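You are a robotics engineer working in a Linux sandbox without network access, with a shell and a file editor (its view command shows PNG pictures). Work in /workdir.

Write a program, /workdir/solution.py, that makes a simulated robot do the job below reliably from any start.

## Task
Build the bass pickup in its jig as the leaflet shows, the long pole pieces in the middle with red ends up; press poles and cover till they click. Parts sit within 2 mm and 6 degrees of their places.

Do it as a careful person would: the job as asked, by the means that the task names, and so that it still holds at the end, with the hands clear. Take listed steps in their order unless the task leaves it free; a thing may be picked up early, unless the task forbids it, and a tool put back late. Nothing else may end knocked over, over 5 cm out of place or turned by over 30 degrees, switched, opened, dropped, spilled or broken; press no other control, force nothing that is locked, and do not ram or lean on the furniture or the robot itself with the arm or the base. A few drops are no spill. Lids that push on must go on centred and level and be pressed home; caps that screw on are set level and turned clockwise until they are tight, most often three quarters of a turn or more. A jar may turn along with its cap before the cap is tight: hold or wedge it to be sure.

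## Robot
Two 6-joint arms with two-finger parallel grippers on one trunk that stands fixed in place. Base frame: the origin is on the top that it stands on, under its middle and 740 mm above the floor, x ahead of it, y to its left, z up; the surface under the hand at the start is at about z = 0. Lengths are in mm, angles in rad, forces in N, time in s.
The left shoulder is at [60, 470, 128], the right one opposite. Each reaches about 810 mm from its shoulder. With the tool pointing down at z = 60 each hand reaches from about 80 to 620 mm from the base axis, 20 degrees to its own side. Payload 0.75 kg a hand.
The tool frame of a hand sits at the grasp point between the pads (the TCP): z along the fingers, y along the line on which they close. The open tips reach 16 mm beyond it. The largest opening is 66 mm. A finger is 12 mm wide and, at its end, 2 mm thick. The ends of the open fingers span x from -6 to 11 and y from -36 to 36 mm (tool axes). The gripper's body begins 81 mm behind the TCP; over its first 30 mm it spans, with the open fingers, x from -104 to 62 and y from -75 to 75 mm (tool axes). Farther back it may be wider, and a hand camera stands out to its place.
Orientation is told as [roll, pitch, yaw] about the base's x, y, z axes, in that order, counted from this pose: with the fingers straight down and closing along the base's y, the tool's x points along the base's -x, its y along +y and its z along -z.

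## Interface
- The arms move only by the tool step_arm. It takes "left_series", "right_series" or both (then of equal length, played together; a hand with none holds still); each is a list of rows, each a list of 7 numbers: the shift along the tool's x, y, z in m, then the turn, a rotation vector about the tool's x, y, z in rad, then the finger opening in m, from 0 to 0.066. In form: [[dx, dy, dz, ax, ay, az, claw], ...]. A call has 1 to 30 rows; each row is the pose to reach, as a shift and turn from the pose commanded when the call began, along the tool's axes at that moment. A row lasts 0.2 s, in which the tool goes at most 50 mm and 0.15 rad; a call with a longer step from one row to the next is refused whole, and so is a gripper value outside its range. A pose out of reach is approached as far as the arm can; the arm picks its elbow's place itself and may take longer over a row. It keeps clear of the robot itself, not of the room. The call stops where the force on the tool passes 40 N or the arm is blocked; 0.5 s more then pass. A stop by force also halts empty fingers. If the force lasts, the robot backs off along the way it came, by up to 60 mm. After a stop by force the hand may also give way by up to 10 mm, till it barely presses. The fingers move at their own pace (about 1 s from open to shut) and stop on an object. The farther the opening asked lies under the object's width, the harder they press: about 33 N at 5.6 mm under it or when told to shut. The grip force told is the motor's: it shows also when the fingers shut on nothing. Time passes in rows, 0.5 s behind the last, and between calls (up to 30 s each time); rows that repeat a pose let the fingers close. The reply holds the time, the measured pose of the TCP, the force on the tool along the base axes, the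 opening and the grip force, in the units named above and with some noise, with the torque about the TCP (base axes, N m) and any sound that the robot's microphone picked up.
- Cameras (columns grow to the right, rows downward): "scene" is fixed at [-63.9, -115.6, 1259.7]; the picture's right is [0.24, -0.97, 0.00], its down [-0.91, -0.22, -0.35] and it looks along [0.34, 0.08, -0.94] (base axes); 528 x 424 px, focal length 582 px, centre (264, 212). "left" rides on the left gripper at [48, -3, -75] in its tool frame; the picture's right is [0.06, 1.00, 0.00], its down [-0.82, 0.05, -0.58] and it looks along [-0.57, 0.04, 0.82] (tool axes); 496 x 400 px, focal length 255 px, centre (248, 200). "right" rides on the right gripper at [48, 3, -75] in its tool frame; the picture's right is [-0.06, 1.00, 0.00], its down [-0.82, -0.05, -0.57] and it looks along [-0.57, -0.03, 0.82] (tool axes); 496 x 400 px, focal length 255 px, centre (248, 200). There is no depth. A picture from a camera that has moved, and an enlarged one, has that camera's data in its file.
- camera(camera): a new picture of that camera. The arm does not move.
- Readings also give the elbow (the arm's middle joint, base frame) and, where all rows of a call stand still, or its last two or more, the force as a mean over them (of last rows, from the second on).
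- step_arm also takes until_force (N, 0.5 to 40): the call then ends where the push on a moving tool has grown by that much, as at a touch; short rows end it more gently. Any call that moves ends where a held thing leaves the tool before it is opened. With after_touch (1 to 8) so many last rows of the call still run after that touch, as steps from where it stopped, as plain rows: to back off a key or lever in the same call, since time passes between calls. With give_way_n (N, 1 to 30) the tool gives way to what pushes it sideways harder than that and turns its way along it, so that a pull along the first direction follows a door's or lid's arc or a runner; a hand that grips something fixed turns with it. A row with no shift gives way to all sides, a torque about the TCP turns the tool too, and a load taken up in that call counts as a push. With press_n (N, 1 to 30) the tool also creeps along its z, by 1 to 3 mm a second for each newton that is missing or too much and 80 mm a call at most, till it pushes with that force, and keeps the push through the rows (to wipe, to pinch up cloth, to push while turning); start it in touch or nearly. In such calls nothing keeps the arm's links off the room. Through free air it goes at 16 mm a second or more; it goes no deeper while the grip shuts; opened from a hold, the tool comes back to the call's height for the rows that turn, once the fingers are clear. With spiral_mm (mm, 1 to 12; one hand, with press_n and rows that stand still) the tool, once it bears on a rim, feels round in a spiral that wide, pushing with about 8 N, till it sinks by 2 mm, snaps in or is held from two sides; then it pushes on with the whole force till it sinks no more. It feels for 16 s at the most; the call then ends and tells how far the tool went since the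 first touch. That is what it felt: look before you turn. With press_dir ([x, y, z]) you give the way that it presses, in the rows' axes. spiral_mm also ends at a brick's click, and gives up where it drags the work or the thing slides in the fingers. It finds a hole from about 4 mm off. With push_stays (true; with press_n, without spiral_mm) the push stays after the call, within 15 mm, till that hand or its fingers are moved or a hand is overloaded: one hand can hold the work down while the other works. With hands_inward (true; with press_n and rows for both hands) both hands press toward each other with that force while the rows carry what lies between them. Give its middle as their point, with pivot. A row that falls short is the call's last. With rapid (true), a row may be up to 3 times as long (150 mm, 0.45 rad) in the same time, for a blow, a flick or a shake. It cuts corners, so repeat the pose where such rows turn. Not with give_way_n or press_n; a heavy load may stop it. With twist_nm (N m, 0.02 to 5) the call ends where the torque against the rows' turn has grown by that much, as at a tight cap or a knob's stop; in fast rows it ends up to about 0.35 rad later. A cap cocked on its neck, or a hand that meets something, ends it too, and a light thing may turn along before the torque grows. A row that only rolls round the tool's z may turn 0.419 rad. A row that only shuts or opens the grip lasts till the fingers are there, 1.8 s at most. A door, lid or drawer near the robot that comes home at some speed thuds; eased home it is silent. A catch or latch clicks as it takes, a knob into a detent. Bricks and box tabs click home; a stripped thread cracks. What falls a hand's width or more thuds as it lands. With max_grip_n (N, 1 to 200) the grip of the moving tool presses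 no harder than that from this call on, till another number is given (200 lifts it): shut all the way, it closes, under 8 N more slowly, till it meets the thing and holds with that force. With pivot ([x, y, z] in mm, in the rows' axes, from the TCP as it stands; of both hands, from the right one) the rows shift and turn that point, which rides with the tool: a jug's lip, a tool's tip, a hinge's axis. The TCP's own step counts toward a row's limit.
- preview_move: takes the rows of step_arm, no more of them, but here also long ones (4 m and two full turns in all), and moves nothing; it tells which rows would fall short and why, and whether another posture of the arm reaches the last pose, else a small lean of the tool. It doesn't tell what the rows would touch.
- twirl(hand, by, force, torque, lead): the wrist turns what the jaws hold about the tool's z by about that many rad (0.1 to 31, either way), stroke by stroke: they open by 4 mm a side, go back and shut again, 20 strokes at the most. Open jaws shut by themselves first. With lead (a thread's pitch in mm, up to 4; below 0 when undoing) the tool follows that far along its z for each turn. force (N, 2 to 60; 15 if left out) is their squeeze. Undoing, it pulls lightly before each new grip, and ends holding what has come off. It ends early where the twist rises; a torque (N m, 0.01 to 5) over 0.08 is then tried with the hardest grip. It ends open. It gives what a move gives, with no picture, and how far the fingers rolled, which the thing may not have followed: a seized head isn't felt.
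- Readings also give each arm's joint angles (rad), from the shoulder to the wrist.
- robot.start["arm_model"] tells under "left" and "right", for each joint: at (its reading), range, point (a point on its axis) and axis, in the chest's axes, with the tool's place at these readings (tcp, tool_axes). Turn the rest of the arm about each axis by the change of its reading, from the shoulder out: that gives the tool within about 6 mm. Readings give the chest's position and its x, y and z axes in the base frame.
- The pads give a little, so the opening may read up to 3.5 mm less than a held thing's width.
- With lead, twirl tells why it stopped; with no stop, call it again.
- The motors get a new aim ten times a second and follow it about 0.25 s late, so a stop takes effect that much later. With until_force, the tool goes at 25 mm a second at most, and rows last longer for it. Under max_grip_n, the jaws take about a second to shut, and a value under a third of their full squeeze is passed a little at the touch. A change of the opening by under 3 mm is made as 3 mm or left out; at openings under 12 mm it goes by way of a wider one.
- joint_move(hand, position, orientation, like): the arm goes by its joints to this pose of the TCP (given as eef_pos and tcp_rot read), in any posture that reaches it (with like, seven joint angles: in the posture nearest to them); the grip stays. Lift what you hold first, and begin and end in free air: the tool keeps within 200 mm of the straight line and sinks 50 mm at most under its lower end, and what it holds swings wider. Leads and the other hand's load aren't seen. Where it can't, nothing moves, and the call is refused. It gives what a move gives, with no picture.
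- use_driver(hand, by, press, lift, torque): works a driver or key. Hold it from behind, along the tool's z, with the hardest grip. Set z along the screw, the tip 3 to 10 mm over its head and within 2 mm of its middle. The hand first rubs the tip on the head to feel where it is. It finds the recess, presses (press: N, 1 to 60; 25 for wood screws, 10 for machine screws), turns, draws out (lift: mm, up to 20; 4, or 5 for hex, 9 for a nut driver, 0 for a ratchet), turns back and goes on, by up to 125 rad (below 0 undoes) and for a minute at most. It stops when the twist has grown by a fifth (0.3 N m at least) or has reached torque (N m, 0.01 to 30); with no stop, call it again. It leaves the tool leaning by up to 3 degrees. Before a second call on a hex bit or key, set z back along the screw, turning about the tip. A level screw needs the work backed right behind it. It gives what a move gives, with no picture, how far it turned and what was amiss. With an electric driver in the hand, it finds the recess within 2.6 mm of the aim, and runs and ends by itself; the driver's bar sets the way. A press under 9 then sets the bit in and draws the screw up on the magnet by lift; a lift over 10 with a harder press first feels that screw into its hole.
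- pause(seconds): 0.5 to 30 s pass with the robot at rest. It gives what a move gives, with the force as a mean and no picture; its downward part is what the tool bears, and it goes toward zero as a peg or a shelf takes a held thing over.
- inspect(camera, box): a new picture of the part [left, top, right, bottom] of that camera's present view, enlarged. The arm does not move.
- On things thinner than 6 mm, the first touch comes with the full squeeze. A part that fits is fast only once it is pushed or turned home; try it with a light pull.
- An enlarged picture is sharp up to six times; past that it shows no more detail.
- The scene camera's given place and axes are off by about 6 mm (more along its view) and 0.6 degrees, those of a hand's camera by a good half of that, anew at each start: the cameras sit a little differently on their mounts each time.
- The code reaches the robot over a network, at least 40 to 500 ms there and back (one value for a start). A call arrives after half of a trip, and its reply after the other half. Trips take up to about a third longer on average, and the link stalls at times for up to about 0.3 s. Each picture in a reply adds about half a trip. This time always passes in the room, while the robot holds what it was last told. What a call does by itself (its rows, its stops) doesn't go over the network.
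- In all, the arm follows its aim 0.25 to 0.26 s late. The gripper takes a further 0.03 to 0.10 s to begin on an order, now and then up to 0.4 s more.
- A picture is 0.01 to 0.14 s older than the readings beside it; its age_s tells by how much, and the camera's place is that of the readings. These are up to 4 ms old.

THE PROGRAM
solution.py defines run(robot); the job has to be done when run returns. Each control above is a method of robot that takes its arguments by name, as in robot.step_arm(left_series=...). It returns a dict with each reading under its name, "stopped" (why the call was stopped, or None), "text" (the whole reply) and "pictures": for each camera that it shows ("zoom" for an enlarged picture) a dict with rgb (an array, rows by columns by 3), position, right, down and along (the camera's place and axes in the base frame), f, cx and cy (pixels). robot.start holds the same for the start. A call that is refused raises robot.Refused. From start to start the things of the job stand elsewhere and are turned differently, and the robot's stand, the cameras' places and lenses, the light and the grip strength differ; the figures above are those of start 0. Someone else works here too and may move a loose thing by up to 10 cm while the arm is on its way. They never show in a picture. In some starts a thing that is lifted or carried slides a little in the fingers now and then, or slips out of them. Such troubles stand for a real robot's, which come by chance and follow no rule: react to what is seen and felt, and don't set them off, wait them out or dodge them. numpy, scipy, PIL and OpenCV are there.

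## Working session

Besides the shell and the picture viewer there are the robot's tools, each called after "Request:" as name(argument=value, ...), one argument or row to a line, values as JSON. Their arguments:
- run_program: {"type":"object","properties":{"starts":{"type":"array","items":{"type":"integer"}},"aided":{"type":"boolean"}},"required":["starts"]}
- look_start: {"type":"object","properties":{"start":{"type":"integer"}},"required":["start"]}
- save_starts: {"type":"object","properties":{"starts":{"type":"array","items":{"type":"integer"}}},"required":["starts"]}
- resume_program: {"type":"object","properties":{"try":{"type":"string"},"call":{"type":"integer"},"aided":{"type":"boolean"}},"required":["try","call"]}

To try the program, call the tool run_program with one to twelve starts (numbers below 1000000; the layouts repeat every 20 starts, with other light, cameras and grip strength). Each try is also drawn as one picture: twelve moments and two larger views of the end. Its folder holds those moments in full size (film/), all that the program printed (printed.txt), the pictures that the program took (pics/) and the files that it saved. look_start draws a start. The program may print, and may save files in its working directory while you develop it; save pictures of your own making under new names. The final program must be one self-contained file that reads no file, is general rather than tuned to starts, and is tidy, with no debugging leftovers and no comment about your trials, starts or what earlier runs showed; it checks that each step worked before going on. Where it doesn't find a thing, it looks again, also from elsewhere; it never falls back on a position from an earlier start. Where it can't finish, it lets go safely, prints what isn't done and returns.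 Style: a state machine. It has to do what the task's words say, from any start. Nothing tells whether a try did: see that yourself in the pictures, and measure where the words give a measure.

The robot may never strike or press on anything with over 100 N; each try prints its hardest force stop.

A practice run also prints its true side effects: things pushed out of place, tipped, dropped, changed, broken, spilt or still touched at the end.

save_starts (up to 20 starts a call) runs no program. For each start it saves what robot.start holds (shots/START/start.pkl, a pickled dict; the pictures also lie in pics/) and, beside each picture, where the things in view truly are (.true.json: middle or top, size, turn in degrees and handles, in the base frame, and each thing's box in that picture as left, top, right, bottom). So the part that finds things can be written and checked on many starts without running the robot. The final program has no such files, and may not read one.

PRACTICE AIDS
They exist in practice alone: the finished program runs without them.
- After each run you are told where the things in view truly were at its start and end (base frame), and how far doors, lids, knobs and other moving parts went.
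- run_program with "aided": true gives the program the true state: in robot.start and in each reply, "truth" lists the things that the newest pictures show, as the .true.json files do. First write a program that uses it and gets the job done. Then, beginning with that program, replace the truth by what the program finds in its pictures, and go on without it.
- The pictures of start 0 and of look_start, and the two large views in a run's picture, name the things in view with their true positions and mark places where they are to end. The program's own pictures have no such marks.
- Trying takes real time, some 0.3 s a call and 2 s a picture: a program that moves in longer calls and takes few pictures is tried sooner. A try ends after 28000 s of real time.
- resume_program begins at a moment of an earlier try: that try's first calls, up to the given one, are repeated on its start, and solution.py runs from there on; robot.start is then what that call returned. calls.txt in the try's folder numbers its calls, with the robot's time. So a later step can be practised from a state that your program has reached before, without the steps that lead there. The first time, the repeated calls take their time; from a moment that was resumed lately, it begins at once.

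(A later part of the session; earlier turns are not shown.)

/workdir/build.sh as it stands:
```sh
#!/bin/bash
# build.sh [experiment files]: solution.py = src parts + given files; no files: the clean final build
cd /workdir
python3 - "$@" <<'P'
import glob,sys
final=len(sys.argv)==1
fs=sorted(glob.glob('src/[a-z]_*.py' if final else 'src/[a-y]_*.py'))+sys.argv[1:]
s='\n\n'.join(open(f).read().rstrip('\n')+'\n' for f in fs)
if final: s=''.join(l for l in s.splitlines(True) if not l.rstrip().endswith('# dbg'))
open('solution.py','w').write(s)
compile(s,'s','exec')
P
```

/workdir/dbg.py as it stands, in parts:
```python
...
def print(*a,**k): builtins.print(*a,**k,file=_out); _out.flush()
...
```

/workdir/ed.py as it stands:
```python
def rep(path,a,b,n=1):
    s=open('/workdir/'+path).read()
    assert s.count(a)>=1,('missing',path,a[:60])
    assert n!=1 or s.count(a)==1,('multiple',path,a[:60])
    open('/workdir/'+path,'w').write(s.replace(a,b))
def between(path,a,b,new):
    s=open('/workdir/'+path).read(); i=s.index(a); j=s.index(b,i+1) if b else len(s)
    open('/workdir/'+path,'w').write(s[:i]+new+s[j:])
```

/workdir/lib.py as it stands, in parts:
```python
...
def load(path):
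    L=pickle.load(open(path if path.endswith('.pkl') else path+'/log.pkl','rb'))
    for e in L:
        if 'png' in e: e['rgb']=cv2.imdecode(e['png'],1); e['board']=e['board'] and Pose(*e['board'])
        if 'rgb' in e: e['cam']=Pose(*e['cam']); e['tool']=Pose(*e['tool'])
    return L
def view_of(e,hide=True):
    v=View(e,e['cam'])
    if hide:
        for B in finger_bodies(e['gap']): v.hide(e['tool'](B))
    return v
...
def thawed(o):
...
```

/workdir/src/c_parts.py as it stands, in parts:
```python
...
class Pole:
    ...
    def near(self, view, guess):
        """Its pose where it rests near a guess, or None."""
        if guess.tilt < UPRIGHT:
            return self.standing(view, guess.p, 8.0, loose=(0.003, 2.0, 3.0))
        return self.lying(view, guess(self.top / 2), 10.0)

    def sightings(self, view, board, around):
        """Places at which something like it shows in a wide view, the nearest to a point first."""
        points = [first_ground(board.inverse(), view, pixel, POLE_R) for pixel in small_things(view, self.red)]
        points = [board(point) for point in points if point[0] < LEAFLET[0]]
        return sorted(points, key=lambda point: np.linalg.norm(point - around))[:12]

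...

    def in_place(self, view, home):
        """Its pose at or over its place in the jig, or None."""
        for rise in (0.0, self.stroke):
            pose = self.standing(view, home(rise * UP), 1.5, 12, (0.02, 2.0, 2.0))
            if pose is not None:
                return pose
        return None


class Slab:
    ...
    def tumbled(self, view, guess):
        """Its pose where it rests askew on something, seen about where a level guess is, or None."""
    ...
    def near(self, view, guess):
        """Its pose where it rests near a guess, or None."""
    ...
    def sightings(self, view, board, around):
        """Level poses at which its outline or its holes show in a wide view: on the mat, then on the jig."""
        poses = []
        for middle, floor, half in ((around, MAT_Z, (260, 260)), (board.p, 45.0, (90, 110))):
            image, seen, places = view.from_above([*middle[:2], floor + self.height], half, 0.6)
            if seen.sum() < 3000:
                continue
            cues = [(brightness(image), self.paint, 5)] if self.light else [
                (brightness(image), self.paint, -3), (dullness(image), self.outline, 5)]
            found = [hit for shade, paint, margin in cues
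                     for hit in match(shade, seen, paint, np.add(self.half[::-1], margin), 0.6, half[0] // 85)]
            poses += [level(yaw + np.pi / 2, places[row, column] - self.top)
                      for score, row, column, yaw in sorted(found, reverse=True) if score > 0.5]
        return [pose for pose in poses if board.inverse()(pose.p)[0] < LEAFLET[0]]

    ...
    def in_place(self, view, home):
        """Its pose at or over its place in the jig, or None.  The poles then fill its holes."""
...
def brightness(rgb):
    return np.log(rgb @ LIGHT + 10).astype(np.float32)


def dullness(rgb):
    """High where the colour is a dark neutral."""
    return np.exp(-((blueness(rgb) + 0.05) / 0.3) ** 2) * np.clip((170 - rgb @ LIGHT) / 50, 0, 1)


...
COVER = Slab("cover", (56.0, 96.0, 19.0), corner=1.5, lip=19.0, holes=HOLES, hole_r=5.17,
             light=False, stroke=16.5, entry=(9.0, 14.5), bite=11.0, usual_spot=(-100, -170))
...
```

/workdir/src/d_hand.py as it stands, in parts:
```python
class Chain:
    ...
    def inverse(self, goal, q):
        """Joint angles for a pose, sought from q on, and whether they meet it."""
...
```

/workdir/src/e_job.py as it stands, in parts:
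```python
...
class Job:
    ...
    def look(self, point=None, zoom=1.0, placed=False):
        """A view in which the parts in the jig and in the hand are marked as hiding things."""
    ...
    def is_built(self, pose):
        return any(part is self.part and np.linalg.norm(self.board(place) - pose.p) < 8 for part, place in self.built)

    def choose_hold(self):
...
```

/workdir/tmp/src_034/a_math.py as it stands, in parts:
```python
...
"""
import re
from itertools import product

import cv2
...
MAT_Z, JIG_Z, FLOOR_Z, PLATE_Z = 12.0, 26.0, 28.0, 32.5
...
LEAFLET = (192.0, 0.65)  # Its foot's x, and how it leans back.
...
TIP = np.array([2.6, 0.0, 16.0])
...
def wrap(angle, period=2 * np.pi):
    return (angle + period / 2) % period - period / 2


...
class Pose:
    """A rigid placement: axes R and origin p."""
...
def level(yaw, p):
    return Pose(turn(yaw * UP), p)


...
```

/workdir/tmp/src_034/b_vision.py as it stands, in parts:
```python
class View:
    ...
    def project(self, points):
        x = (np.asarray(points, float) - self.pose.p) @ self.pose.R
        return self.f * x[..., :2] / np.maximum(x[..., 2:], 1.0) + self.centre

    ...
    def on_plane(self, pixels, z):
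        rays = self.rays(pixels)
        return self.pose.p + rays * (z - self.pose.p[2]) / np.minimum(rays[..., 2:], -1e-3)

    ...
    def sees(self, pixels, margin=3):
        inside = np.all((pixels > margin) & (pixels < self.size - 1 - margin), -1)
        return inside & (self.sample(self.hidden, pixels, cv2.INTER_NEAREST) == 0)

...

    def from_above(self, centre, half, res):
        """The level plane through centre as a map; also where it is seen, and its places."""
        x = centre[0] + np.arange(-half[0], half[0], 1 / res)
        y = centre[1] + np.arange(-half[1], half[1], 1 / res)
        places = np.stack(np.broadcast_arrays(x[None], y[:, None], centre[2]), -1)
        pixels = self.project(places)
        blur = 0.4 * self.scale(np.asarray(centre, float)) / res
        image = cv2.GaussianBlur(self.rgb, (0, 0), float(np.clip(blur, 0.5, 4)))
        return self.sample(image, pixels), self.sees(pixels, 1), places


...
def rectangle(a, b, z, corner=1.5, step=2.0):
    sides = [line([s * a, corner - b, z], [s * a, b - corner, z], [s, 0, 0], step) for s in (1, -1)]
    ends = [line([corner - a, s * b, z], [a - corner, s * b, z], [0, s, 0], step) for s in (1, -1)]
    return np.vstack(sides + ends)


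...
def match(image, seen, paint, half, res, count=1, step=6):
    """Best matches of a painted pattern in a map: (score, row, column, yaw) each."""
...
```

```bash
cd /workdir && cat src/d_hand.py src/z_run.py && echo ---- && cat dbg.py dbgdrop.py dbgd1.py dbgrun.py && echo ---- && cat t30.py lib.py
```

```text
class Chain:
    """An arm's kinematics, from the model that the robot gives."""

    def __init__(self, start, side):
        model = start["arm_model"][side]
        chest = Pose(orthonormal(np.array(start["chest axes"]).T), start["chest position"])
        self.used = [i for i, axis in enumerate(model["axis"]) if np.linalg.norm(axis) > 0.5]
        self.home = np.array(model["at"])[self.used]
        self.range = np.array(model["range"])[self.used]
        self.points = chest(np.array(model["point"])[self.used])
        self.axes = unit(np.array(model["axis"])[self.used]) @ chest.R.T
        self.tool = chest @ Pose(orthonormal(np.array(model["tool_axes"]).T), model["tcp"])

    def forward(self, q):
        pose, axes, points = Pose(), [], []
        turns = Rotation.from_rotvec(self.axes * (q - self.home)[:, None]).as_matrix()
        for axis, point, R in zip(self.axes, self.points, turns):
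            axes.append(pose.R @ axis)
            points.append(pose(point))
            pose = pose @ Pose(R, point - R @ point)
        pose = pose @ self.tool
        return pose, np.vstack([np.cross(axes, pose.p - np.array(points)).T, np.transpose(axes)])

    def inverse(self, goal, q):
        """Joint angles for a pose, sought from q on, and whether they meet it."""
        q, weights = np.array(q, float), np.array([1, 1, 1, 200, 200, 200.0])
        for _ in range(60):
            pose, J = self.forward(q)
            miss = np.r_[goal.p - pose.p, turn_of(goal.R @ pose.R.T)] * weights
            if np.linalg.norm(miss) < 1e-3:
                return q, True
            J = J * weights[:, None]
            step = np.linalg.solve(J.T @ J + 4 * np.eye(6), J.T @ miss)
            q += step * min(1, 0.35 / np.abs(step).max())
        return q, False

    def allows(self, q, margin):
        """Whether the joints are that far from their ends, and the elbow well bent."""
        inside = np.abs(q - self.range.mean(1)) < np.ptp(self.range, axis=1) / 2 - margin
        return bool(inside.all() and q[2] > BENT_ELBOW + margin)

    def follows(self, path, q):
        for pose in path:
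            q, met = self.inverse(pose, q)
            if not met or not self.allows(q, 0.02):
                return False
        return True

    def by_joints(self, first, last):
        """The poses on the way from one posture to another, a row apart."""
        count = int(np.abs(last - first).sum() / 0.065) + 1
        return [self.forward(q)[0] for q in np.linspace(first, last, count + 1)[1:]]


class Way:
    """The path on which a point of the tool comes down to its place at a goal pose.

    The last stretch follows axis.  Above it the path slants, which keeps the joints
    turning one way, out of their play.
    """

    def __init__(self, hand, goal, point, axis=UP, straight=0.0):
        self.goal, self.point, self.straight = goal, point, straight
        self.axis, self.out = axis / axis[2], hand.outward(goal(point))
        self.slant = 0.2 * self.out + 0.1 * np.cross(UP, self.out)

    def at(self, height):
        return self.goal(self.point) + height * self.axis + max(height - self.straight, 0) * self.slant


class Hand:
    """An arm with its camera.  pose is where the tool truly is, as far as is known."""

    def __init__(self, robot, side):
        self.robot, self.side = robot, side
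        self.chain = Chain(robot.start, side)
        self.shoulder = self.chain.points[0]
        self.lens = robot.start["pictures"][side]
        self.mount = self.chain.tool.inverse() @ given_pose(self.lens)
        self.offsets, self.base, self.fixed_at = np.zeros(6), np.zeros(3), np.zeros(6)
        self.doubt = np.diag([0.04] * 6 + [15.0, 15.0, 4.0]) ** 2
        self.opening, self.lean = OPEN, 0.0
        self.clicks = 0
        self.adrift = False
        self.take(robot.start)
        self.command = Pose(DOWN_POSE, self.reading.p)

    # Readings

    def ask(self, control, **arguments):
        """Calls the robot, listening for clicks."""
        reply = control(**arguments)
        self.clicks += bool(re.search(r"heard:.*(snap|click)", reply["text"]))
        if 'heard' in reply['text']: print(' [%s %s]' % (re.search('heard.*', reply['text'])[0][:60], list(arguments)[0]), end=' ')  # dbg
        return reply

    def take(self, reply):
        self.reply, self.tool_from_camera = reply, None
        self.gap = reply[self.side + "_finger_gap"]
        self.force = np.array(reply[self.side + "_ft_force"])
        self.q = np.array(reply[self.side + "_joint angles"])[self.chain.used]
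        axes = Rotation.from_euler("xyz", reply[self.side + "_tcp_rot"]).as_matrix()
        self.read(Pose(axes @ DOWN_POSE, reply[self.side + "_eef_pos"]))

    def read(self, reading):
        self.reading = reading
        self.q = self.chain.inverse(reading, self.q)[0]
        self.pose = self.chain.forward(self.q + self.offsets)[0].shifted(self.base)

    def correct(self, pose):
        """Takes this as the tool's true pose.

        A Kalman filter puts the difference down to the joints' offsets and the arm's base.
        """
        self.doubt += (np.linalg.norm(self.q - self.fixed_at) + 0.3) * np.diag([0.002] * 6 + [1.0] * 3) ** 2
        self.fixed_at = self.q.copy()
        for _ in range(3):
            H = np.hstack([self.chain.forward(self.q + self.offsets)[1], np.eye(6, 3)])
            gain = self.doubt @ H.T @ np.linalg.inv(H @ self.doubt @ H.T)
            change = gain @ np.r_[pose.p - self.pose.p, turn_of(pose.R @ self.pose.R.T)]
            self.offsets, self.base = self.offsets + change[:6], self.base + change[6:]
            self.read(self.reading)
        self.doubt -= gain @ H @ self.doubt

    # Reach

    def outward(self, point):
        return unit((point - self.shoulder) * [1, 1, 0])

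    def swing(self, pose):
        """The tool's yaw, counted on from straight out of the shoulder."""
        out = heading(self.outward(pose.p))
        return out + wrap(heading(np.cross(pose.R[:, 1], UP)) - out)

    def solve(self, goal):
        """The true joint angles at a goal, or None where it is out of reach."""
        round_by = heading(self.outward(goal.p)) - heading(self.outward(self.chain.tool.p))
        seed = np.array([self.chain.home[0], 0.4, 1.2, 0.0, 1.2, self.chain.home[5]])
        seed[0] += round_by * np.sign(self.chain.axes[0, 2])
        seed[5] += (self.swing(goal) - round_by) * np.sign(self.chain.axes[5, 2])
        q, met = self.chain.inverse(goal.shifted(-self.base), seed)
        return q if met and self.chain.allows(q - self.offsets, 0.08) else None

    def reaches(self, goal, above=75.0):
        out = self.outward(goal.p)
        return all(self.solve(goal.shifted((5 + 0.2 * z) * out + z * UP)) is not None for z in (0, above))

    # Moves

    def play(self, path):
        """Commands a list of poses, one a row.  Tells whether it ran to its end."""
        back = self.command.inverse()
        rows = [[float(x) for x in (*back(pose.p) / 1000, *turn_of(back.R @ pose.R).round(7),
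                                    self.opening / 1000)] for pose in path]
        self.take(self.ask(self.robot.step_arm, **{self.side + "_series": rows}))
        self.command = path[-1]
        off = self.command.inverse() @ self.reading
        if (self.reply["stopped"] or "out of reach" in self.reply["text"]
                or np.linalg.norm(off.p) > 60 or np.linalg.norm(turn_of(off.R)) > 0.14):
            print('  ADRIFT', self.reply["stopped"], [l for l in self.reply['text'].split('\n') if not l.startswith(('left_','right_','chest'))], off.p, note())  # dbg
            self.command, self.adrift = self.reading, True
            return False
        return True

    def anchor(self):
        """Commands a pose outright, a little higher and nearer: after a stop the last one isn't known."""
        aim = self.reading.shifted(15 * UP - 15 * self.outward(self.reading.p))
        angles = Rotation.from_matrix(aim.R @ DOWN_POSE).as_euler("xyz")
        try:
            self.take(self.ask(self.robot.joint_move, hand=self.side, position=aim.p.tolist(),
                               orientation=angles.tolist(), like=list(self.reply[self.side + "_joint angles"])))
        except self.robot.Refused:
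            return
        self.command, self.adrift = aim, False

    def straight(self, end, step=30.0):
        start = self.command
        yaw = (self.swing(end) - self.swing(start)) * UP
        tilt, shift = turn_of(end.R @ (turn(yaw) @ start.R).T), end.p - start.p
        angle = np.linalg.norm(yaw) + np.linalg.norm(tilt)
        count = int(np.ceil(max(np.linalg.norm(shift) / step, angle / 0.14, 1)))
        return [Pose(turn(s * tilt) @ turn(s * yaw) @ start.R, start.p + s * shift)
                for s in np.arange(1, count + 1) / count]

    def travel(self, path):
        return all(self.play(path[k:k + 30]) for k in range(0, len(path), 30))

    def shift(self, by, step=30.0):
        return self.travel(self.straight(self.command.shifted(by), step))

    def go(self, goal, rest=0):
        """Moves to within a centimetre or so of a true pose: straight, or else by the joints."""
        if self.adrift and self.pose.p[2] > 80:
            self.anchor()
        q = self.solve(goal)
        if q is None:
            aim = Pose(self.reading.R @ self.pose.R.T @ goal.R, goal.p + self.reading.p - self.pose.p)
        else:
            aim = self.chain.forward(q - self.offsets)[0]
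        path = self.straight(aim.shifted(SAG * UP))
        if q is not None and not self.chain.follows(path, self.q):
            path = self.chain.by_joints(self.chain.inverse(self.command, self.q)[0], q - self.offsets)
            print('  by joints', len(path), 'low %.0f' % min(pose.p[2] for pose in path), note())  # dbg
        return self.travel(path + path[-1:] * rest)

    def grip(self, opening):
        self.opening = opening
        self.play([self.command] * 2)

    def miss(self, way):
        """How far the point is beside its way, and how high on it."""
        height = (self.pose(way.point) - way.at(0))[2]
        return self.pose(way.point) - way.at(height), height

    def askew(self, way):
        return np.linalg.norm(turn_of(way.goal.R @ self.pose.R.T))

    def hover(self, way, height):
        """Comes to about that height on a way, from well above, so that the descent is steady."""
        self.go(way.goal.shifted(way.at(height + 46) - way.at(0)))
        self.lower(way, height + 12, 11.0)
        self.lower(way, height + 1, 4.5)

    def lower(self, way, height, step=2.5, firm=np.inf):
        """Steers down a way to that height in short steps.  Tells whether it got there.

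        It gives up where the tool stays farther behind its command than it ever does in
        free air or, near the way's end, meets more than firm newtons.
        """
        for _ in range(60):
            aside, above = self.miss(way)
            if above < height + 0.2 * step:
                return True
            if self.reading.p[2] - self.command.p[2] > FREE_LAG or (above < 4 and self.force[2] > firm):
                break
            drop = min(step, above - height + 0.3)
            move = way.at(above - drop) - way.at(above) - STEERING * aside
            twist = np.eye(3)
            if above > 14 and self.askew(way) > 0.012:
                twist = turn(STEERING * turn_of(way.goal.R @ self.pose.R.T))
            arm = self.pose.R @ way.point
            aim = Pose(twist @ self.command.R, self.command.p + move + arm - twist @ arm)
            if not self.travel(self.straight(aim)):
                break
            if firm < 99 and above < 4: print('%.1f/%.0f' % (-self.miss(way)[1], self.force[2]), end=' ')  # dbg
        return False

    def push(self, point, posture, newtons):
        """Presses about that much harder, straight down at a point of the tool.

        The shoulder does the work; the other joints are kept to the posture, so that
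        the point doesn't skate.
        """
        force = -newtons * UP
        torque = self.chain.forward(self.q)[1].T @ np.r_[force, np.cross(self.reading.R @ point, force)]
        aims = self.chain.inverse(self.command, self.q)[0] + torque / STIFFNESS
        shoulder = max(aims[1], self.q[1] + SHOULDER_PLAY)
        aims += STEERING * (posture - self.q)
        aims[1] = shoulder
        return self.play([self.chain.forward(aims)[0]])

    def lift(self, height, straight=0.0):
        """Takes up the joints' play and raises the tool, the first stretch dead straight."""
        start = self.pose.p.copy()
        self.play([self.chain.forward(self.q - RISING)[0]])
        for _ in range(int(straight)):
            moved = self.pose.p - start
            if moved[2] > straight:
                break
            self.shift(3 * UP - 0.7 * moved * [1, 1, 0])
        self.shift((start + height * UP - self.pose.p) * [0.7, 0.7, 1], step=15)

    # Pictures

    def look(self, point=None, zoom=1.0):
        """A picture, enlarged round a point if one is given."""
        if point is None:
            picture = self.ask(self.robot.camera, camera=self.side)["pictures"][self.side]
        else:
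            camera = View(self.lens, self.pose @ self.mount)
            size = np.round(camera.size / zoom)
            corner = np.round(np.clip(camera.project(point) - size / 2, 0, camera.size - size))
            frame = [int(x) for x in (*corner, *(corner + size))]
            picture = self.ask(self.robot.inspect, camera=self.side, box=frame)["pictures"]["zoom"]
        # The pictures' places don't quite agree with the readings, so only their changes are used.
        self.tool_from_camera = self.tool_from_camera or given_pose(picture).inverse() @ self.reading
        self.read(given_pose(picture) @ self.tool_from_camera)
        view = View(picture, self.pose @ self.mount)
        for finger in finger_bodies(self.gap):
            view.hide(self.pose(finger))
        return view

    def face(self, point, distance, yaw=None, lean=-0.15):
        """Goes where the camera has the point in its free view, leaning as little as it can."""
        yaw = heading(self.outward(point)) if yaw is None else yaw
        for lean in np.arange(lean, 0.9, 0.07):
            axes = tool_axes(yaw, lean)
            goal = Pose(axes, point - axes @ (self.mount.p + distance * FREE_VIEW))
            if self.reaches(goal, 10):
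                return self.go(goal, rest=2)
        return False

    def find_own_camera(self):
        """Sets the camera's place on the hand from how it sees the open fingertips."""
        view = self.look(self.pose(TIP), 2)
        view.pose, view.hidden = self.mount, 0 * view.hidden
        error, met = camera_error(view, self.gap)
        if met > 0.75:
            self.mount = error @ self.mount
        return met > 0.75
def run(robot):
    job = Job(robot)
    state = job.locate
    try:
        while state is not None:
            state = state()
    except (Trouble, robot.Refused) as trouble:
        left = ", ".join(part.name for part, _ in PLAN[len(job.built):])
        print(f"Stopped: {trouble}.  Not done: {left}.")
    job.wind_up()
----
import pickle, builtins, os, time as _time
LOG=[]; STATES=[]; CALLS=[0]; TAG=['']; JOB=[]
np.set_printoptions(precision=2,suppress=True,linewidth=190,legacy='1.25')
_out=open('dbg.txt','w')
def print(*a,**k): builtins.print(*a,**k,file=_out); _out.flush()
_look=Hand.look
def _l(self,point=None,zoom=1.0):
    v=_look(self,point,zoom); keep(v,self.side,self.pose,self.gap,self.reply['time']); return v
def keep(v,side,pose,gap,t):
    ok,j=cv2.imencode('.png',v.rgb.astype(np.uint8))
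    LOG.append(dict(tag=TAG[0],side=side,png=j,f=v.f,cx=v.centre[0]+.5,cy=v.centre[1]+.5,cam=(v.pose.R,v.pose.p),tool=(pose.R,pose.p),gap=gap,t=t,job=freeze({k:x for k,x in vars(JOB[0]).items() if k not in('left','right','tries','hand')}) if JOB else None,board=None if not JOB or JOB[0].board is None else (JOB[0].board.R,JOB[0].board.p)))
Hand.look=_l
def tag(t): TAG[0]=t
def note(): return '#%d t%d'%(len(LOG),LOG[-1]['t'] if LOG else 0)
def dump(): pickle.dump(LOG,open('log.pkl','wb')); pickle.dump(STATES,open('states.pkl','wb'))
class Counted:
    def __init__(s,r): s._r=r; s.start=r.start; s.Refused=r.Refused
    def __getattr__(s,n):
        f=getattr(s._r,n)
        def g(**k):
            CALLS[0]+=1
            return f(**k)
        return g
def freeze(o,top=False):
    if isinstance(o,Counted): return '__robot__'
    if isinstance(o,(Pole,Slab)): return '__part__'+{LONG:'LONG',SHORT:'SHORT',COIL:'COIL',COVER:'COVER'}[o]
    if isinstance(o,Hand) and not top: return '__hand__'+o.side
    if isinstance(o,dict): return {k:(freeze(v,k in('left','right')) if k not in('pictures','rgb') else None) for k,v in o.items()}
    if isinstance(o,list): return [freeze(v) for v in o]
    if isinstance(o,tuple): return tuple(freeze(v) for v in o)
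    if type(o).__name__=='method': return '__method__'+o.__name__
    if hasattr(o,'__dict__') and type(o).__name__ in globals(): return {'__cls__':type(o).__name__,**freeze(vars(o))}
    return o
def thaw(o,robot):
    if isinstance(o,str) and o=='__robot__': return robot
    if isinstance(o,str) and o.startswith('__part__'): return globals()[o[8:]]
    if isinstance(o,dict):
        d={k:thaw(v,robot) for k,v in o.items() if k!='__cls__'}
        if '__cls__' in o:
            x=object.__new__(globals()[o['__cls__']]); vars(x).update(d); return x
        return d
    if isinstance(o,list): return [thaw(v,robot) for v in o]
    if isinstance(o,tuple): return tuple(thaw(v,robot) for v in o)
    return o
def begin(robot):
    robot=Counted(robot)
    if robot.start['time']>0.5:
        name,calls,t,frozen=pickle.load(open('/workdir/resume.pkl','rb')); job=thaw(frozen,robot); CALLS[0]=calls
        for k,v in vars(job).items():
            if isinstance(v,str) and v.startswith('__hand__'): setattr(job,k,getattr(job,v[8:]))
            if isinstance(v,str) and v.startswith('__method__'): setattr(job,k,getattr(job,v[10:]))
        for h in (job.left,job.right): h.lens['rgb']=np.zeros((400,496,3),np.uint8)
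        print('resumed',name,calls,t,robot.start['time'])
    else: job,name=Job(robot),'locate'
    job.robot=robot; JOB.append(job); return job,getattr(job,name)
def drive(job,state,until=lambda s:False):
    while state:
        tag(state.__name__); STATES.append((state.__name__,CALLS[0],max(job.left.reply['time'],job.right.reply['time']),freeze(job)))
        if until(state): return state
        state=state()
def guarded(f):
    try: f()
    except Trouble as t: print('TROUBLE',t,TAG,note())
    except Exception:
        import traceback; print(traceback.format_exc()); builtins.print('CRASH')
    finally: dump()
MOVES=[]
_play=Hand.play
def _p(self,path):
    r=_play(self,path)
    MOVES.append(dict(tag=TAG[0],side=self.side,t=self.reply['time'],n=len(path),c=self.chain.inverse(self.command,self.q)[0],q=self.q.copy(),cmd=self.command.p.copy(),read=self.reading.p.copy(),pose=(self.pose.R,self.pose.p),f=self.force.copy(),m=np.array(self.reply[self.side+'_wrist_torque']),gap=self.gap,call=CALLS[0],pics=len(LOG)))
    return r
Hand.play=_p
_dump=dump
def dump(): _dump(); pickle.dump(MOVES,open('moves.pkl','wb'))
# development only: opens the fingers behind the program's back, to try its recovery
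import zlib
DROPS={}
_p2=Hand.play
def _pd(self,path):
    job=JOB[0]; k=len(job.built)
    if not DROPS:
        rng=np.random.default_rng(zlib.crc32(job.left.lens['rgb'].tobytes()))
        for n in PARTS(rng): DROPS[int(n)]=rng.choice(WHEN)
        print('DROPS',DROPS)
    if k in DROPS and DROPS[k] and job.held is not None and self is job.hand and self.gap>4:
        w=DROPS[k]; foot=job.board.inverse()((self.pose@job.held).p)-job.place; above=foot[2]-job.part.stroke; near=np.hypot(*foot[:2])
        if w=='way' and TAG[0]=='carry' and len(path)>3:
            _p2(self,path[:len(path)//2]); path=path[len(path)//2:]; go=True
        else: go=(w=='high' and near<25 and above<50) or (w=='low' and near<8 and above<14) or (w=='at' and near<4 and above<2) or (w=='lift' and TAG[0]=='take' and (self.pose@job.held).p[2]>job.found.p[2]+25)
        if go:
            DROPS[k]=None; print(' DROP',w,foot,note())
            self.opening=min(self.gap+9,OPEN); _p2(self,[self.command]*2); self.opening=0.0; _p2(self,[self.command]*2)
    return _p2(self,path)
Hand.play=_pd
PARTS=lambda rng:[8,9,10]
WHEN=['way','high','low','at','high','low']
def run(robot):
    job,state=begin(robot)
    guarded(lambda: (drive(job,state),print('DONE',note())))
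    guarded(job.wind_up)
----
import lib,time,sys
from lib import *
lib.SHOW=len(sys.argv)>1
ims=[]
for run,w,z,part,truth in (('035_start24',160,162,COIL,(336,-49,56)),('035_start31',169,170,COIL,(341,-17,55)),('035_start23',167,167,COVER,(355,-36,52)),('035_start26',178,178,COVER,(354,-39,52)),('035_start23',165,165,COVER,(355,-36,52)),('035_start26',176,176,COVER,(354,-39,52))):
    L=load('runs/'+run); e=L[w]; v=view_of(e); b=e['board']
    S=part.sightings(v,b,b([0,0,12]))
    print(run,w,[(b.inverse()(p.p).round().tolist(),round(wrap(p.yaw-b.yaw,np.pi),2)) for p in S],'truth',np.subtract(truth,(345,-50,0)))
    S=[p for p in S if p.p[2]>40][:1]
    v=view_of(L[z])
    for g in S:
        t=time.time(); p=part.tumbled(v,g); print('  ->',p and (b.inverse()(p(part.top/2)),p.R[:,2]),'%.1fs'%(time.time()-t))
        img=draw(v,part.edges(g.inverse()(v.pose.p)),g,col=(255,0,255))
        if p: img=draw(v,part.edges(p.inverse()(v.pose.p))+[rectangle(*part.half,0,part.corner)],p,img)
        ims.append(img)
save(ims,3,1.3)
import glob,pickle
for _f in sorted(glob.glob('/workdir/src/[a-y]_*.py')): exec(compile(open(_f).read(),_f,'exec'))
np.set_printoptions(precision=2,suppress=True,linewidth=170)
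def load(path):
    L=pickle.load(open(path if path.endswith('.pkl') else path+'/log.pkl','rb'))
    for e in L:
        if 'png' in e: e['rgb']=cv2.imdecode(e['png'],1); e['board']=e['board'] and Pose(*e['board'])
        if 'rgb' in e: e['cam']=Pose(*e['cam']); e['tool']=Pose(*e['tool'])
    return L
def view_of(e,hide=True):
    v=View(e,e['cam'])
    if hide:
        for B in finger_bodies(e['gap']): v.hide(e['tool'](B))
    return v
import mont
def draw(v,edges,pose=None,img=None,col=(0,255,0)):
    img=np.clip(v.rgb,0,255).astype(np.uint8).copy() if img is None else img
    for e in edges:
        e=e[0] if isinstance(e,tuple) else e
        P=e[:,:3] if pose is None else pose(e[:,:3])
        for u in v.project(P):
            if 0<=u[0]<img.shape[1]-1 and 0<=u[1]<img.shape[0]-1: img[int(round(u[1])),int(round(u[0]))]=col
    return img
def thawed(o):
    if isinstance(o,str) and o.startswith('__part__'): return globals()[o[8:]]
    if isinstance(o,dict):
        d={k:thawed(v) for k,v in o.items() if k!='__cls__'}
        if '__cls__' in o:
            x=object.__new__(globals()[o['__cls__']]); vars(x).update(d); return x
        return d
    if isinstance(o,(list,tuple)): return type(o)(thawed(v) for v in o)
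    return o
def save(ims,cols=4,sc=1): mont.mont([im[...,::-1] for im in ims],'/workdir/tmp/m.png',cols,sc)
note=lambda:''
```

```bash
cd /workdir && python3 t30.py && cat ov2.py && ls runs | tail -20
```

```text
035_start24 160 [([156.0, -111.0, 12.0], 0.04), ([156.0, -71.0, 12.0], 0.04), ([-36.0, 30.0, 12.0], -0.07), ([-74.0, 11.0, 45.0], -0.07)] truth [-9  1 56]
  -> None 0.6s
035_start31 169 [([10.0, 42.0, 12.0], -0.09), ([-31.0, 36.0, 12.0], -0.09), ([-31.0, -31.0, 12.0], 0.02), ([0.0, 37.0, 45.0], -0.09)] truth [-4 33 55]
  -> (array([-3.68, 32.9 , 55.57]), array([0.2 , 0.16, 0.97])) 0.6s
035_start23 167 [([19.0, 28.0, 12.0], 0.09), ([7.0, 18.0, 45.0], 0.09)] truth [10 14 52]
  -> (array([12.46, 15.1 , 48.51]), array([0.32, 0.12, 0.94])) 0.9s
035_start26 178 [([22.0, 7.0, 12.0], 0.07), ([9.0, 11.0, 45.0], 0.07)] truth [ 9 11 52]
  -> (array([11.81, 10.6 , 49.7 ]), array([0.25, 0.15, 0.96])) 0.9s
035_start23 165 [([18.0, 1.0, 12.0], -0.01), ([17.0, 40.0, 12.0], 0.09), ([10.0, 5.0, 45.0], -0.01)] truth [10 14 52]
  -> None 0.9s
035_start26 176 [([7.0, 43.0, 12.0], -0.04), ([9.0, 6.0, 45.0], 0.07)] truth [ 9 11 52]
  -> (array([ 9.87, -7.85, 53.93]), array([0.25, 0.12, 0.96])) 0.9s
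# ov2.py RUN:idx ... cols : overlays from several runs
from lib import *
import sys
ims=[]; cache={}
for a in sys.argv[2:]:
    run,idx=a.split(':'); L=cache.setdefault(run,None) or load('runs/'+run); cache[run]=L
    for i in map(int,idx.split(',')):
        e=L[i]; v=view_of(e); j=thawed(L[min(i+1,len(L)-1)]['job']); j0=thawed(e['job']); img=None
        part=j0['part']; held=j['held'] if j['held'] is not None else j0['held']
        if held is not None:
            P=e['tool']@held; img=draw(v,part.edges(P.inverse()(v.pose.p)),P)
        if e['board']: img=draw(v,plate_edges(e['board'].inverse()(v.pose.p)),e['board'],img,(255,0,255))
        if img is None: img=v.rgb.astype(np.uint8).copy()
        cv2.putText(img,'%s %d %s'%(run[-6:],i,e['tag']),(3,16),0,.6,(0,255,0),1); ims.append(img)
save(ims,int(sys.argv[1]),1)
033_start5
033_start7
033_start8
033_start9
034_start11
034_start12
034_start13
034_start15
034_start16
034_start17
034_start19
034_start37
034_start4
034_start6
035_start22
035_start23
035_start24
035_start26
035_start31
035_start35
```

View /workdir/tmp/m.png

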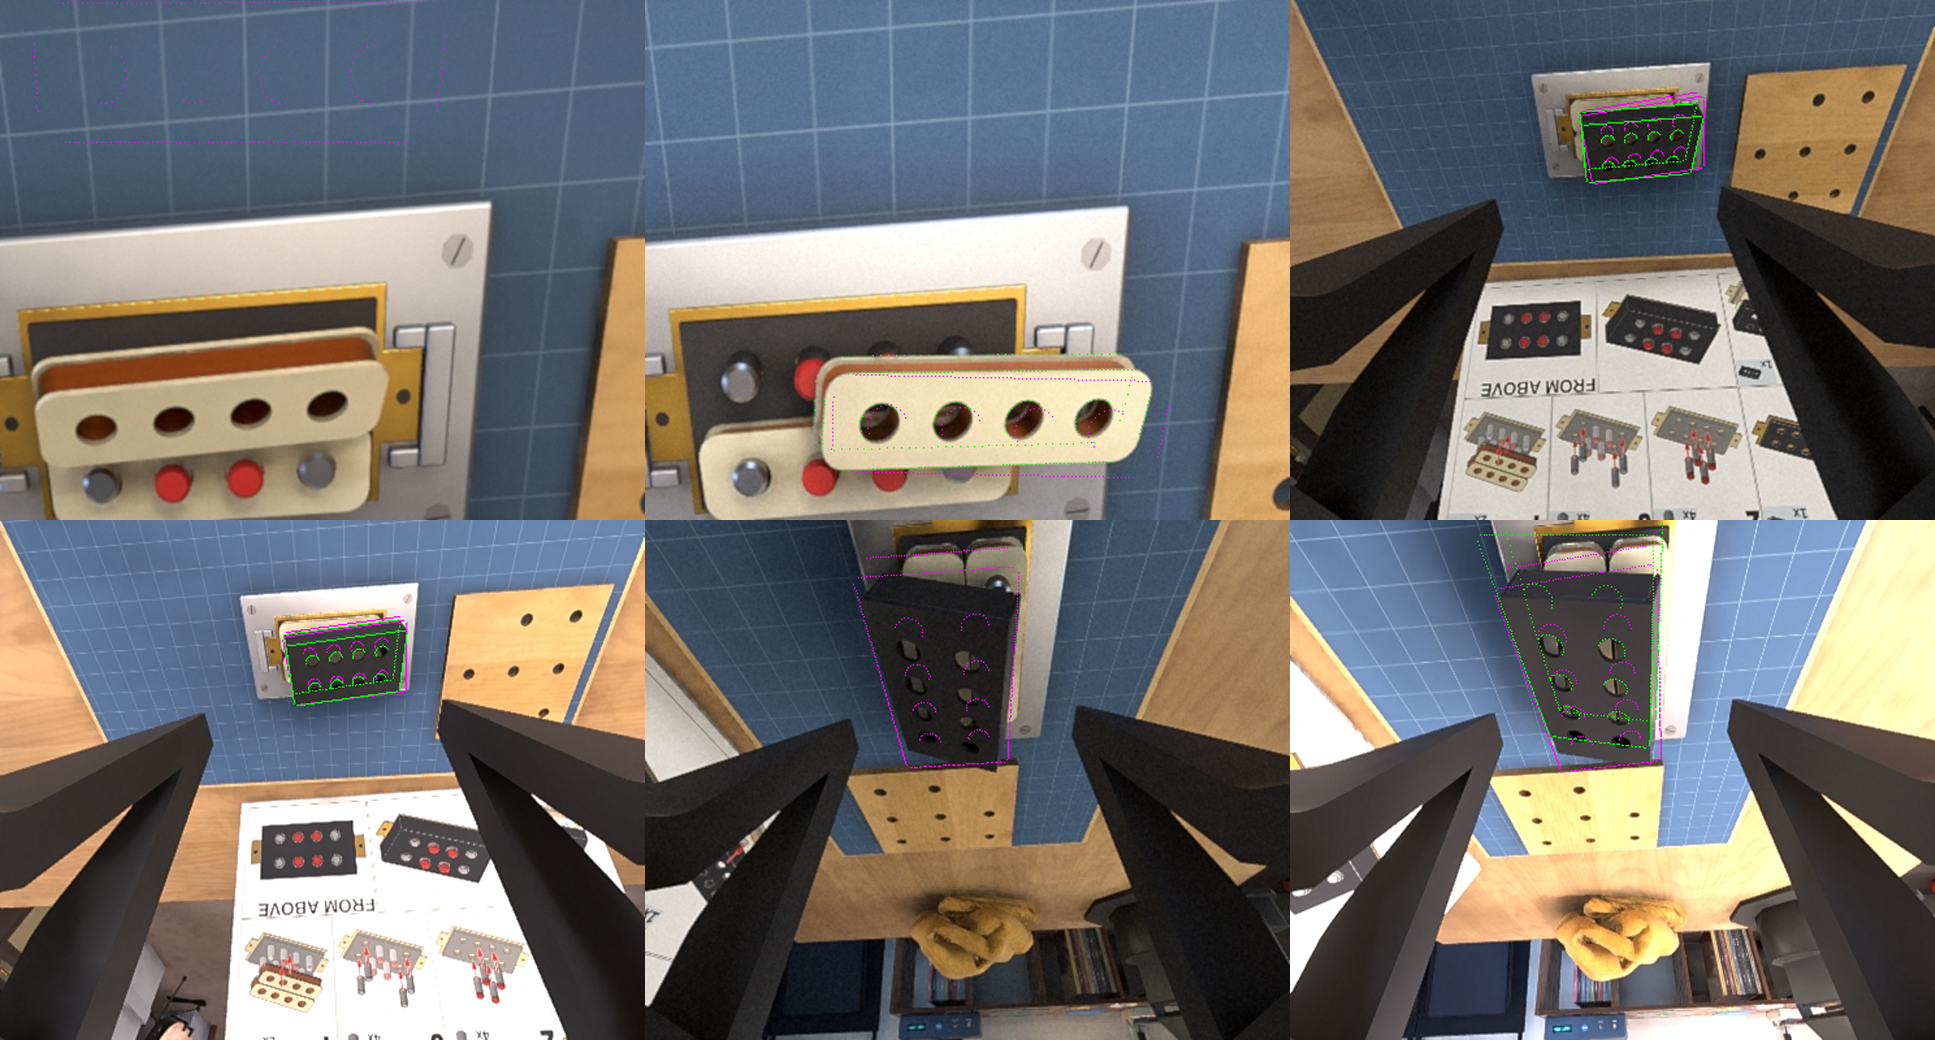

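```bash
cd /workdir && cat ed.py && cat t27.py && python3 - <<'P'
from ed import *
rep('src/c_parts.py','''        """Level poses at which its outline or its holes show in a wide view: on the mat, then on the jig."""
        poses = []
        for middle, floor, half in ((around, MAT_Z, (260, 260)), (board.p, 45.0, (90, 110))):
            image, seen, places = view.from_above([*middle[:2], floor + self.height], half, 0.6)
            if seen.sum() < 3000:
                continue
            cues = [(brightness(image), self.paint, 5)] if self.light else [
                (brightness(image), self.paint, -3), (dullness(image), self.outline, 5)]
            found = [hit for shade, paint, margin in cues
                     for hit in match(shade, seen, paint, np.add(self.half[::-1], margin), 0.6, half[0] // 85)]
''','''        """Level poses at which its outline or its holes show in a wide view: on the mat, then on the jig."""
        poses = []
        for middle, floor, half, count in ((around, MAT_Z, (260, 260), 3), (board.p, 45.0, (80, 100), 2)):
            image, seen, places = view.from_above([*middle[:2], floor + self.height], half, 0.6)
            if seen.sum() < 3000:
                continue
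            whole = (brightness(image), self.paint, 5) if self.light else (dullness(image), self.outline, 5)
            found = [hit for shade, paint, margin in (whole, (brightness(image), self.paint, -4))
                     for hit in match(shade, seen, paint, np.add(self.half[::-1], margin), 0.6, count)]
''')
P
python3 t30.py
```

```text
def rep(path,a,b,n=1):
    s=open('/workdir/'+path).read()
    assert s.count(a)>=1,('missing',path,a[:60])
    assert n!=1 or s.count(a)==1,('multiple',path,a[:60])
    open('/workdir/'+path,'w').write(s.replace(a,b))
def between(path,a,b,new):
    s=open('/workdir/'+path).read(); i=s.index(a); j=s.index(b,i+1) if b else len(s)
    open('/workdir/'+path,'w').write(s[:i]+new+s[j:])
from lib import *
import sys
D=pickle.load(open('tmp/findset.pkl','rb'))
def get(d):
    e=dict(d['e']); e['rgb']=cv2.imdecode(e['png'],1); e['cam']=Pose(*e['cam']); e['tool']=Pose(*e['tool']); return e,view_of(e),thawed(d['part']),Pose(*d['truth'])
for d in D:
    if sys.argv[1] not in d['part']: continue
    e,v,part,T=get(d)
    if d['run'].endswith('033_start9') and part is COVER: T=level(np.pi/2,[258,-300,12])
    vis=np.mean(v.sees(v.project(T(rectangle(*part.half,part.height,1,4)[:,:3]))))
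    if vis<0.8: continue
    mid=v.on_plane(v.size*[.5,.25],MAT_Z)
    image,seen,places=v.from_above([*mid[:2],MAT_Z+part.height],(260,260),0.6)
    out=[]
    for name,shade,paint,half in (('holes',brightness(image),part.paint,-3),('dull',dullness(image),part.outline,5),('dark',-brightness(image),part.outline,5)):
        f=match(shade,seen,paint,np.add(part.half[::-1],half),0.6,4)
        r=[(k,s) for k,(s,r,c,y) in enumerate(f) if np.hypot(*(places[r,c]-T.p)[:2])<18 and abs(wrap(y+np.pi/2-T.yaw,np.pi))<0.15]
        o=max([s for k,(s,*_) in enumerate(f) if not r or k!=r[0][0]])
        out.append('%s %s o %.2f'%(name,'%d %.2f'%r[0] if r else '- ----',o))
    print('%s %d '%(d['run'][5:],d['i'])+' | '.join(out))
035_start24 160 [([17.0, 1.0, 12.0], 0.04), ([17.0, -19.0, 12.0], 0.04), ([1.0, 22.0, 12.0], 0.04), ([156.0, -111.0, 12.0], 0.04), ([156.0, -71.0, 12.0], 0.04), ([-36.0, 30.0, 12.0], -0.07), ([-5.0, 1.0, 45.0], 0.04), ([-6.0, 20.0, 45.0], 0.04), ([-3.0, -0.0, 45.0], 0.04)] truth [-9  1 56]
  -> (array([-9.15,  1.38, 55.05]), array([0.54, 0.09, 0.84])) 0.7s
035_start31 169 [([10.0, 42.0, 12.0], -0.09), ([11.0, 62.0, 12.0], -0.09), ([23.0, 3.0, 12.0], -0.09), ([10.0, 42.0, 12.0], -0.09), ([-31.0, 36.0, 12.0], -0.09), ([-31.0, -31.0, 12.0], 0.02), ([2.0, 37.0, 45.0], -0.09), ([0.0, 37.0, 45.0], -0.09), ([-1.0, 18.0, 45.0], -0.09)] truth [-4 33 55]
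  -> (array([-3.68, 32.9 , 55.59]), array([0.2 , 0.16, 0.97])) 0.6s
035_start23 167 [([19.0, 28.0, 12.0], 0.09), ([7.0, 18.0, 45.0], 0.09), ([8.0, -20.0, 45.0], -0.01)] truth [10 14 52]
  -> (array([12.46, 15.1 , 48.51]), array([0.32, 0.12, 0.94])) 0.9s
035_start26 178 [([22.0, 7.0, 12.0], 0.07), ([9.0, 11.0, 45.0], 0.07)] truth [ 9 11 52]
  -> (array([11.81, 10.6 , 49.7 ]), array([0.25, 0.15, 0.96])) 0.9s
035_start23 165 [([18.0, 1.0, 12.0], -0.01), ([17.0, 40.0, 12.0], 0.09), ([10.0, 5.0, 45.0], -0.01)] truth [10 14 52]
  -> None 1.0s
035_start26 176 [([7.0, 43.0, 12.0], -0.04), ([9.0, 6.0, 45.0], 0.07)] truth [ 9 11 52]
  -> (array([ 9.87, -7.85, 53.93]), array([0.25, 0.12, 0.96])) 0.9s
```

```bash
cd /workdir && python3 - <<'P'
from ed import *
between('src/c_parts.py','''    def sightings(self, view, board, around):
        """Level poses''','''    def in_place(self, view, home):
        """Its pose at or over its place in the jig, or None.  The poles''','''    def matches(self, view, middle, floor, half, count):
        """Level poses on a floor at which its outline or its holes show, each with a score."""
        image, seen, places = view.from_above([*middle[:2], floor + self.height], half, 0.6)
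        if seen.sum() < 3000:
            return []
        whole = (brightness(image), self.paint, 5) if self.light else (dullness(image), self.outline, 5)
        return [(score, level(yaw + np.pi / 2, places[row, column] - self.top))
                for shade, paint, margin in (whole, (brightness(image), self.paint, -4))
                for score, row, column, yaw in match(shade, seen, paint, np.add(self.half[::-1], margin), 0.6, count)]

    def sightings(self, view, board, around):
        """Level poses at which it shows in a wide view, on the mat or on the poles; the likeliest first."""
        found = self.matches(view, around, MAT_Z, (260, 260), 3)
        found += self.matches(view.unmasked(), board.p, 45.0, (80, 100), 2)
        found = [(score, pose) for score, pose in found if score > 0.5 and board.inverse()(pose.p)[0] < LEAFLET[0]]
        return [pose for _, pose in sorted(found, key=lambda hit: np.hypot(*(hit[1].p - around)[:2]) / 400 - hit[0])]

    def close_up(self, hand, board, guess):
        """Its pose in an enlarged picture of a sighting, or None."""
        view = hand.look(guess(self.top), 3.2)
        pose = self.near(view, guess) or self.tumbled(view, guess)
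        return pose if pose is not None and -12 < pose.p[2] < 66 and pose.tilt < 0.9 else None

''')
rep('src/b_vision.py','''    def from_above(self, centre, half, res):''','''    def unmasked(self):
        view = copy(self)
        view.hidden = np.zeros_like(self.hidden)
        return view

    def from_above(self, centre, half, res):''')
rep('src/a_math.py','import re\n','import re\nfrom copy import copy\n')
rep('src/d_hand.py','''        view = self.look(self.pose(TIP), 2)
        view.pose, view.hidden = self.mount, 0 * view.hidden
''','''        view = self.look(self.pose(TIP), 2).unmasked()
        view.pose = self.mount
''')
rep('src/e_job.py','''        return any(part is self.part and np.linalg.norm(self.board(place) - pose.p) < 8 for part, place in self.built)
''','''        offs = [np.abs(self.board.inverse()(pose.p) - place) for part, place in self.built if part is self.part]
        return any(np.all(off < np.r_[self.part.half, 5] + 3) for off in offs)
''')
P
cat t26.py | head -40; sed -n 1,40p sm.py
```

```text
# dataset of wide 'find' pictures of slabs, with the pose that was found after
from lib import *
import sys,os
D=[]
for d in sorted(glob.glob('runs/0[23][0-9]_start*')):
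    if not os.path.exists(d+'/log.pkl'): continue
    try: L=load(d)
    except Exception as x: print(d,x); continue
    for i,e in enumerate(L):
        if e.get('tag')=='find' and e.get('job') and e['f']<300 and e['job']['part'] in('__part__COVER','__part__COIL'):
            truth=None
            for k in L[i+1:]:
                if k['tag']=='take' and k['job']['part']==e['job']['part']: truth=thawed(k['job']['found']); break
            if truth is None and d.endswith('033_start9'): truth=level(np.pi/2,[266,-284,12])
            if truth is not None: D.append(dict(run=d,i=i,part=e['job']['part'],truth=(truth.R,truth.p),e={k:(x if not isinstance(x,Pose) else (x.R,x.p)) for k,x in e.items() if k not in('rgb','job')}))
pickle.dump(D,open('tmp/findset.pkl','wb')); print(len(D),sum('COVER' in d['part'] for d in D))
# sm.py RUN : short summary of the dbg.txt of each start of a run
import sys,glob,re
for d in sorted(glob.glob('runs/%s_start*'%sys.argv[1]),key=lambda d:int(d.split('start')[1])):
    T=open(d+'/dbg.txt').read(); parts=T.split('PART ')[1:]; out=[]
    for p in parts:
        s=''
        s+='m'*p.count('MISS')+'a'*p.count('again')+'n'*p.count('no fix')+'t'*p.count('tally')+'S'*sum(1 for m in re.finditer(r'slid \[(.*?)\] (\S+)',p) if max(abs(float(x)) for x in m[1].split())>1.5)+'A'*p.count('ADRIFT')+'Q'*p.count('silent')+'L'*p.count('LOST')+'D'*p.count('SETDOWN')
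        c=re.findall(r'CLICK \[.*?\] \[(.*?)\]',p)
        out.append(p.split()[0]+s+(':%.0f'%float(c[-1].split()[2]) if c else ':c' if 'CLICK' in p else ''))
    end=[l for l in T.split('\n') if l.startswith(('TROUBLE','Trace','DONE'))]
    print(d.split('_')[1],' '.join(out),end,re.findall(r' t(\d+)',T)[-1:] )
```

```bash
cd /workdir && cat > t31.py <<'P'
# rank of the true slab among the sightings of logged survey pictures
from lib import *
from collections import Counter
D=pickle.load(open('tmp/findset.pkl','rb')); ranks=Counter(); n=[]
for d in D:
    e=dict(d['e']); e['rgb']=cv2.imdecode(e['png'],1); e['cam']=Pose(*e['cam']); e['tool']=Pose(*e['tool']); b=Pose(*e['board']); v=view_of(e); part=thawed(d['part']); T=Pose(*d['truth'])
    if d['run'].endswith('033_start9') and part is COVER: T=level(np.pi/2,[258,-300,12])
    if np.mean(v.sees(v.project(T(rectangle(*part.half,part.height,1,4)[:,:3]))))<0.8: continue
    mid=v.on_plane(v.size*[.5,.25],MAT_Z)
    if np.hypot(*(mid-T.p)[:2])>120: continue
    S=part.sightings(v,b,b([*part.usual_spot,12]))
    r=[k for k,p in enumerate(S) if np.hypot(*(p.p-T.p)[:2])<30 and abs(wrap(p.yaw-T.yaw,np.pi))<0.15]
    ranks[part.name,r[0] if r else None]+=1; n.append(len(S))
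    if not r or r[0]>1: print(d['run'],d['i'],part.name,r,[b.inverse()(p.p).round().tolist() for p in S[:4]],b.inverse()(T.p))
print(ranks,np.mean(n))
P
python3 t31.py; ./build.sh dbg.py dbgdrop.py dbgd1.py dbgrun.py
```

```text
runs/031_start0 148 coil [2, 3] [[49.0, -92.0, 12.0], [49.0, -92.0, 12.0], [140.0, -174.0, 12.0], [140.0, -174.0, 12.0]] [ 140.26 -172.39   13.73]
runs/031_start2 134 coil [2, 4, 5] [[171.0, -158.0, 12.0], [171.0, -158.0, 12.0], [81.0, -217.0, 12.0], [172.0, -177.0, 12.0]] [  80.9  -215.14   11.28]
runs/031_start5 150 coil [2, 4] [[120.0, -189.0, 12.0], [120.0, -189.0, 12.0], [105.0, 27.0, 12.0], [125.0, -206.0, 12.0]] [110.99  26.4    8.72]
runs/031_start5 153 coil [3, 4] [[122.0, -189.0, 12.0], [123.0, -189.0, 12.0], [128.0, -207.0, 12.0], [106.0, 27.0, 12.0]] [110.65  26.23   8.97]
runs/031_start5 156 coil [3, 4] [[123.0, -191.0, 12.0], [123.0, -191.0, 12.0], [128.0, -209.0, 12.0], [106.0, 27.0, 12.0]] [110.73  26.4    8.9 ]
runs/031_start5 159 coil [3, 4] [[123.0, -191.0, 12.0], [123.0, -191.0, 12.0], [128.0, -209.0, 12.0], [106.0, 27.0, 12.0]] [110.58  26.39   9.03]
runs/031_start5 162 coil [3, 4] [[123.0, -191.0, 12.0], [123.0, -191.0, 12.0], [128.0, -209.0, 12.0], [106.0, 27.0, 12.0]] [110.51  26.38   9.01]
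runs/031_start5 165 coil [3, 4] [[123.0, -191.0, 12.0], [123.0, -191.0, 12.0], [128.0, -209.0, 12.0], [106.0, 27.0, 12.0]] [110.64  26.53   9.04]
runs/033_start0 128 coil [2, 3, 6] [[49.0, -92.0, 12.0], [49.0, -92.0, 12.0], [140.0, -174.0, 12.0], [140.0, -174.0, 12.0]] [ 140.36 -172.35   12.89]
runs/033_start10 158 coil [] [[8.0, 5.0, 45.0], [155.0, -99.0, 12.0], [9.0, -13.0, 45.0], [154.0, -61.0, 12.0]] [129.25 169.85  12.57]
runs/033_start14 150 coil [8] [[8.0, 3.0, 45.0], [8.0, 3.0, 45.0], [21.0, -5.0, 12.0], [8.0, -15.0, 45.0]] [136.41 145.8   14.2 ]
runs/033_start9 170 cover [] [[-80.0, -236.0, 12.0], [-76.0, -234.0, 12.0]] [-113.6  -232.52   12.  ]
runs/033_start9 171 cover [] [[-79.0, -234.0, 12.0], [-78.0, -232.0, 12.0], [-240.0, -349.0, 12.0], [-215.0, -407.0, 12.0]] [-113.6  -232.52   12.  ]
runs/033_start9 186 cover [] [[-81.0, -234.0, 12.0], [-77.0, -231.0, 12.0]] [-113.6  -232.52   12.  ]
runs/033_start9 187 cover [] [[-79.0, -234.0, 12.0], [-77.0, -231.0, 12.0], [-238.0, -349.0, 12.0], [-215.0, -420.0, 12.0]] [-113.6  -232.52   12.  ]
Counter({('coil', 0): 16, ('cover', 0): 13, ('coil', 3): 5, ('coil', 2): 4, ('cover', None): 4, ('coil', None): 1, ('coil', 8): 1, ('coil', 1): 1}) 6.377777777777778
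```

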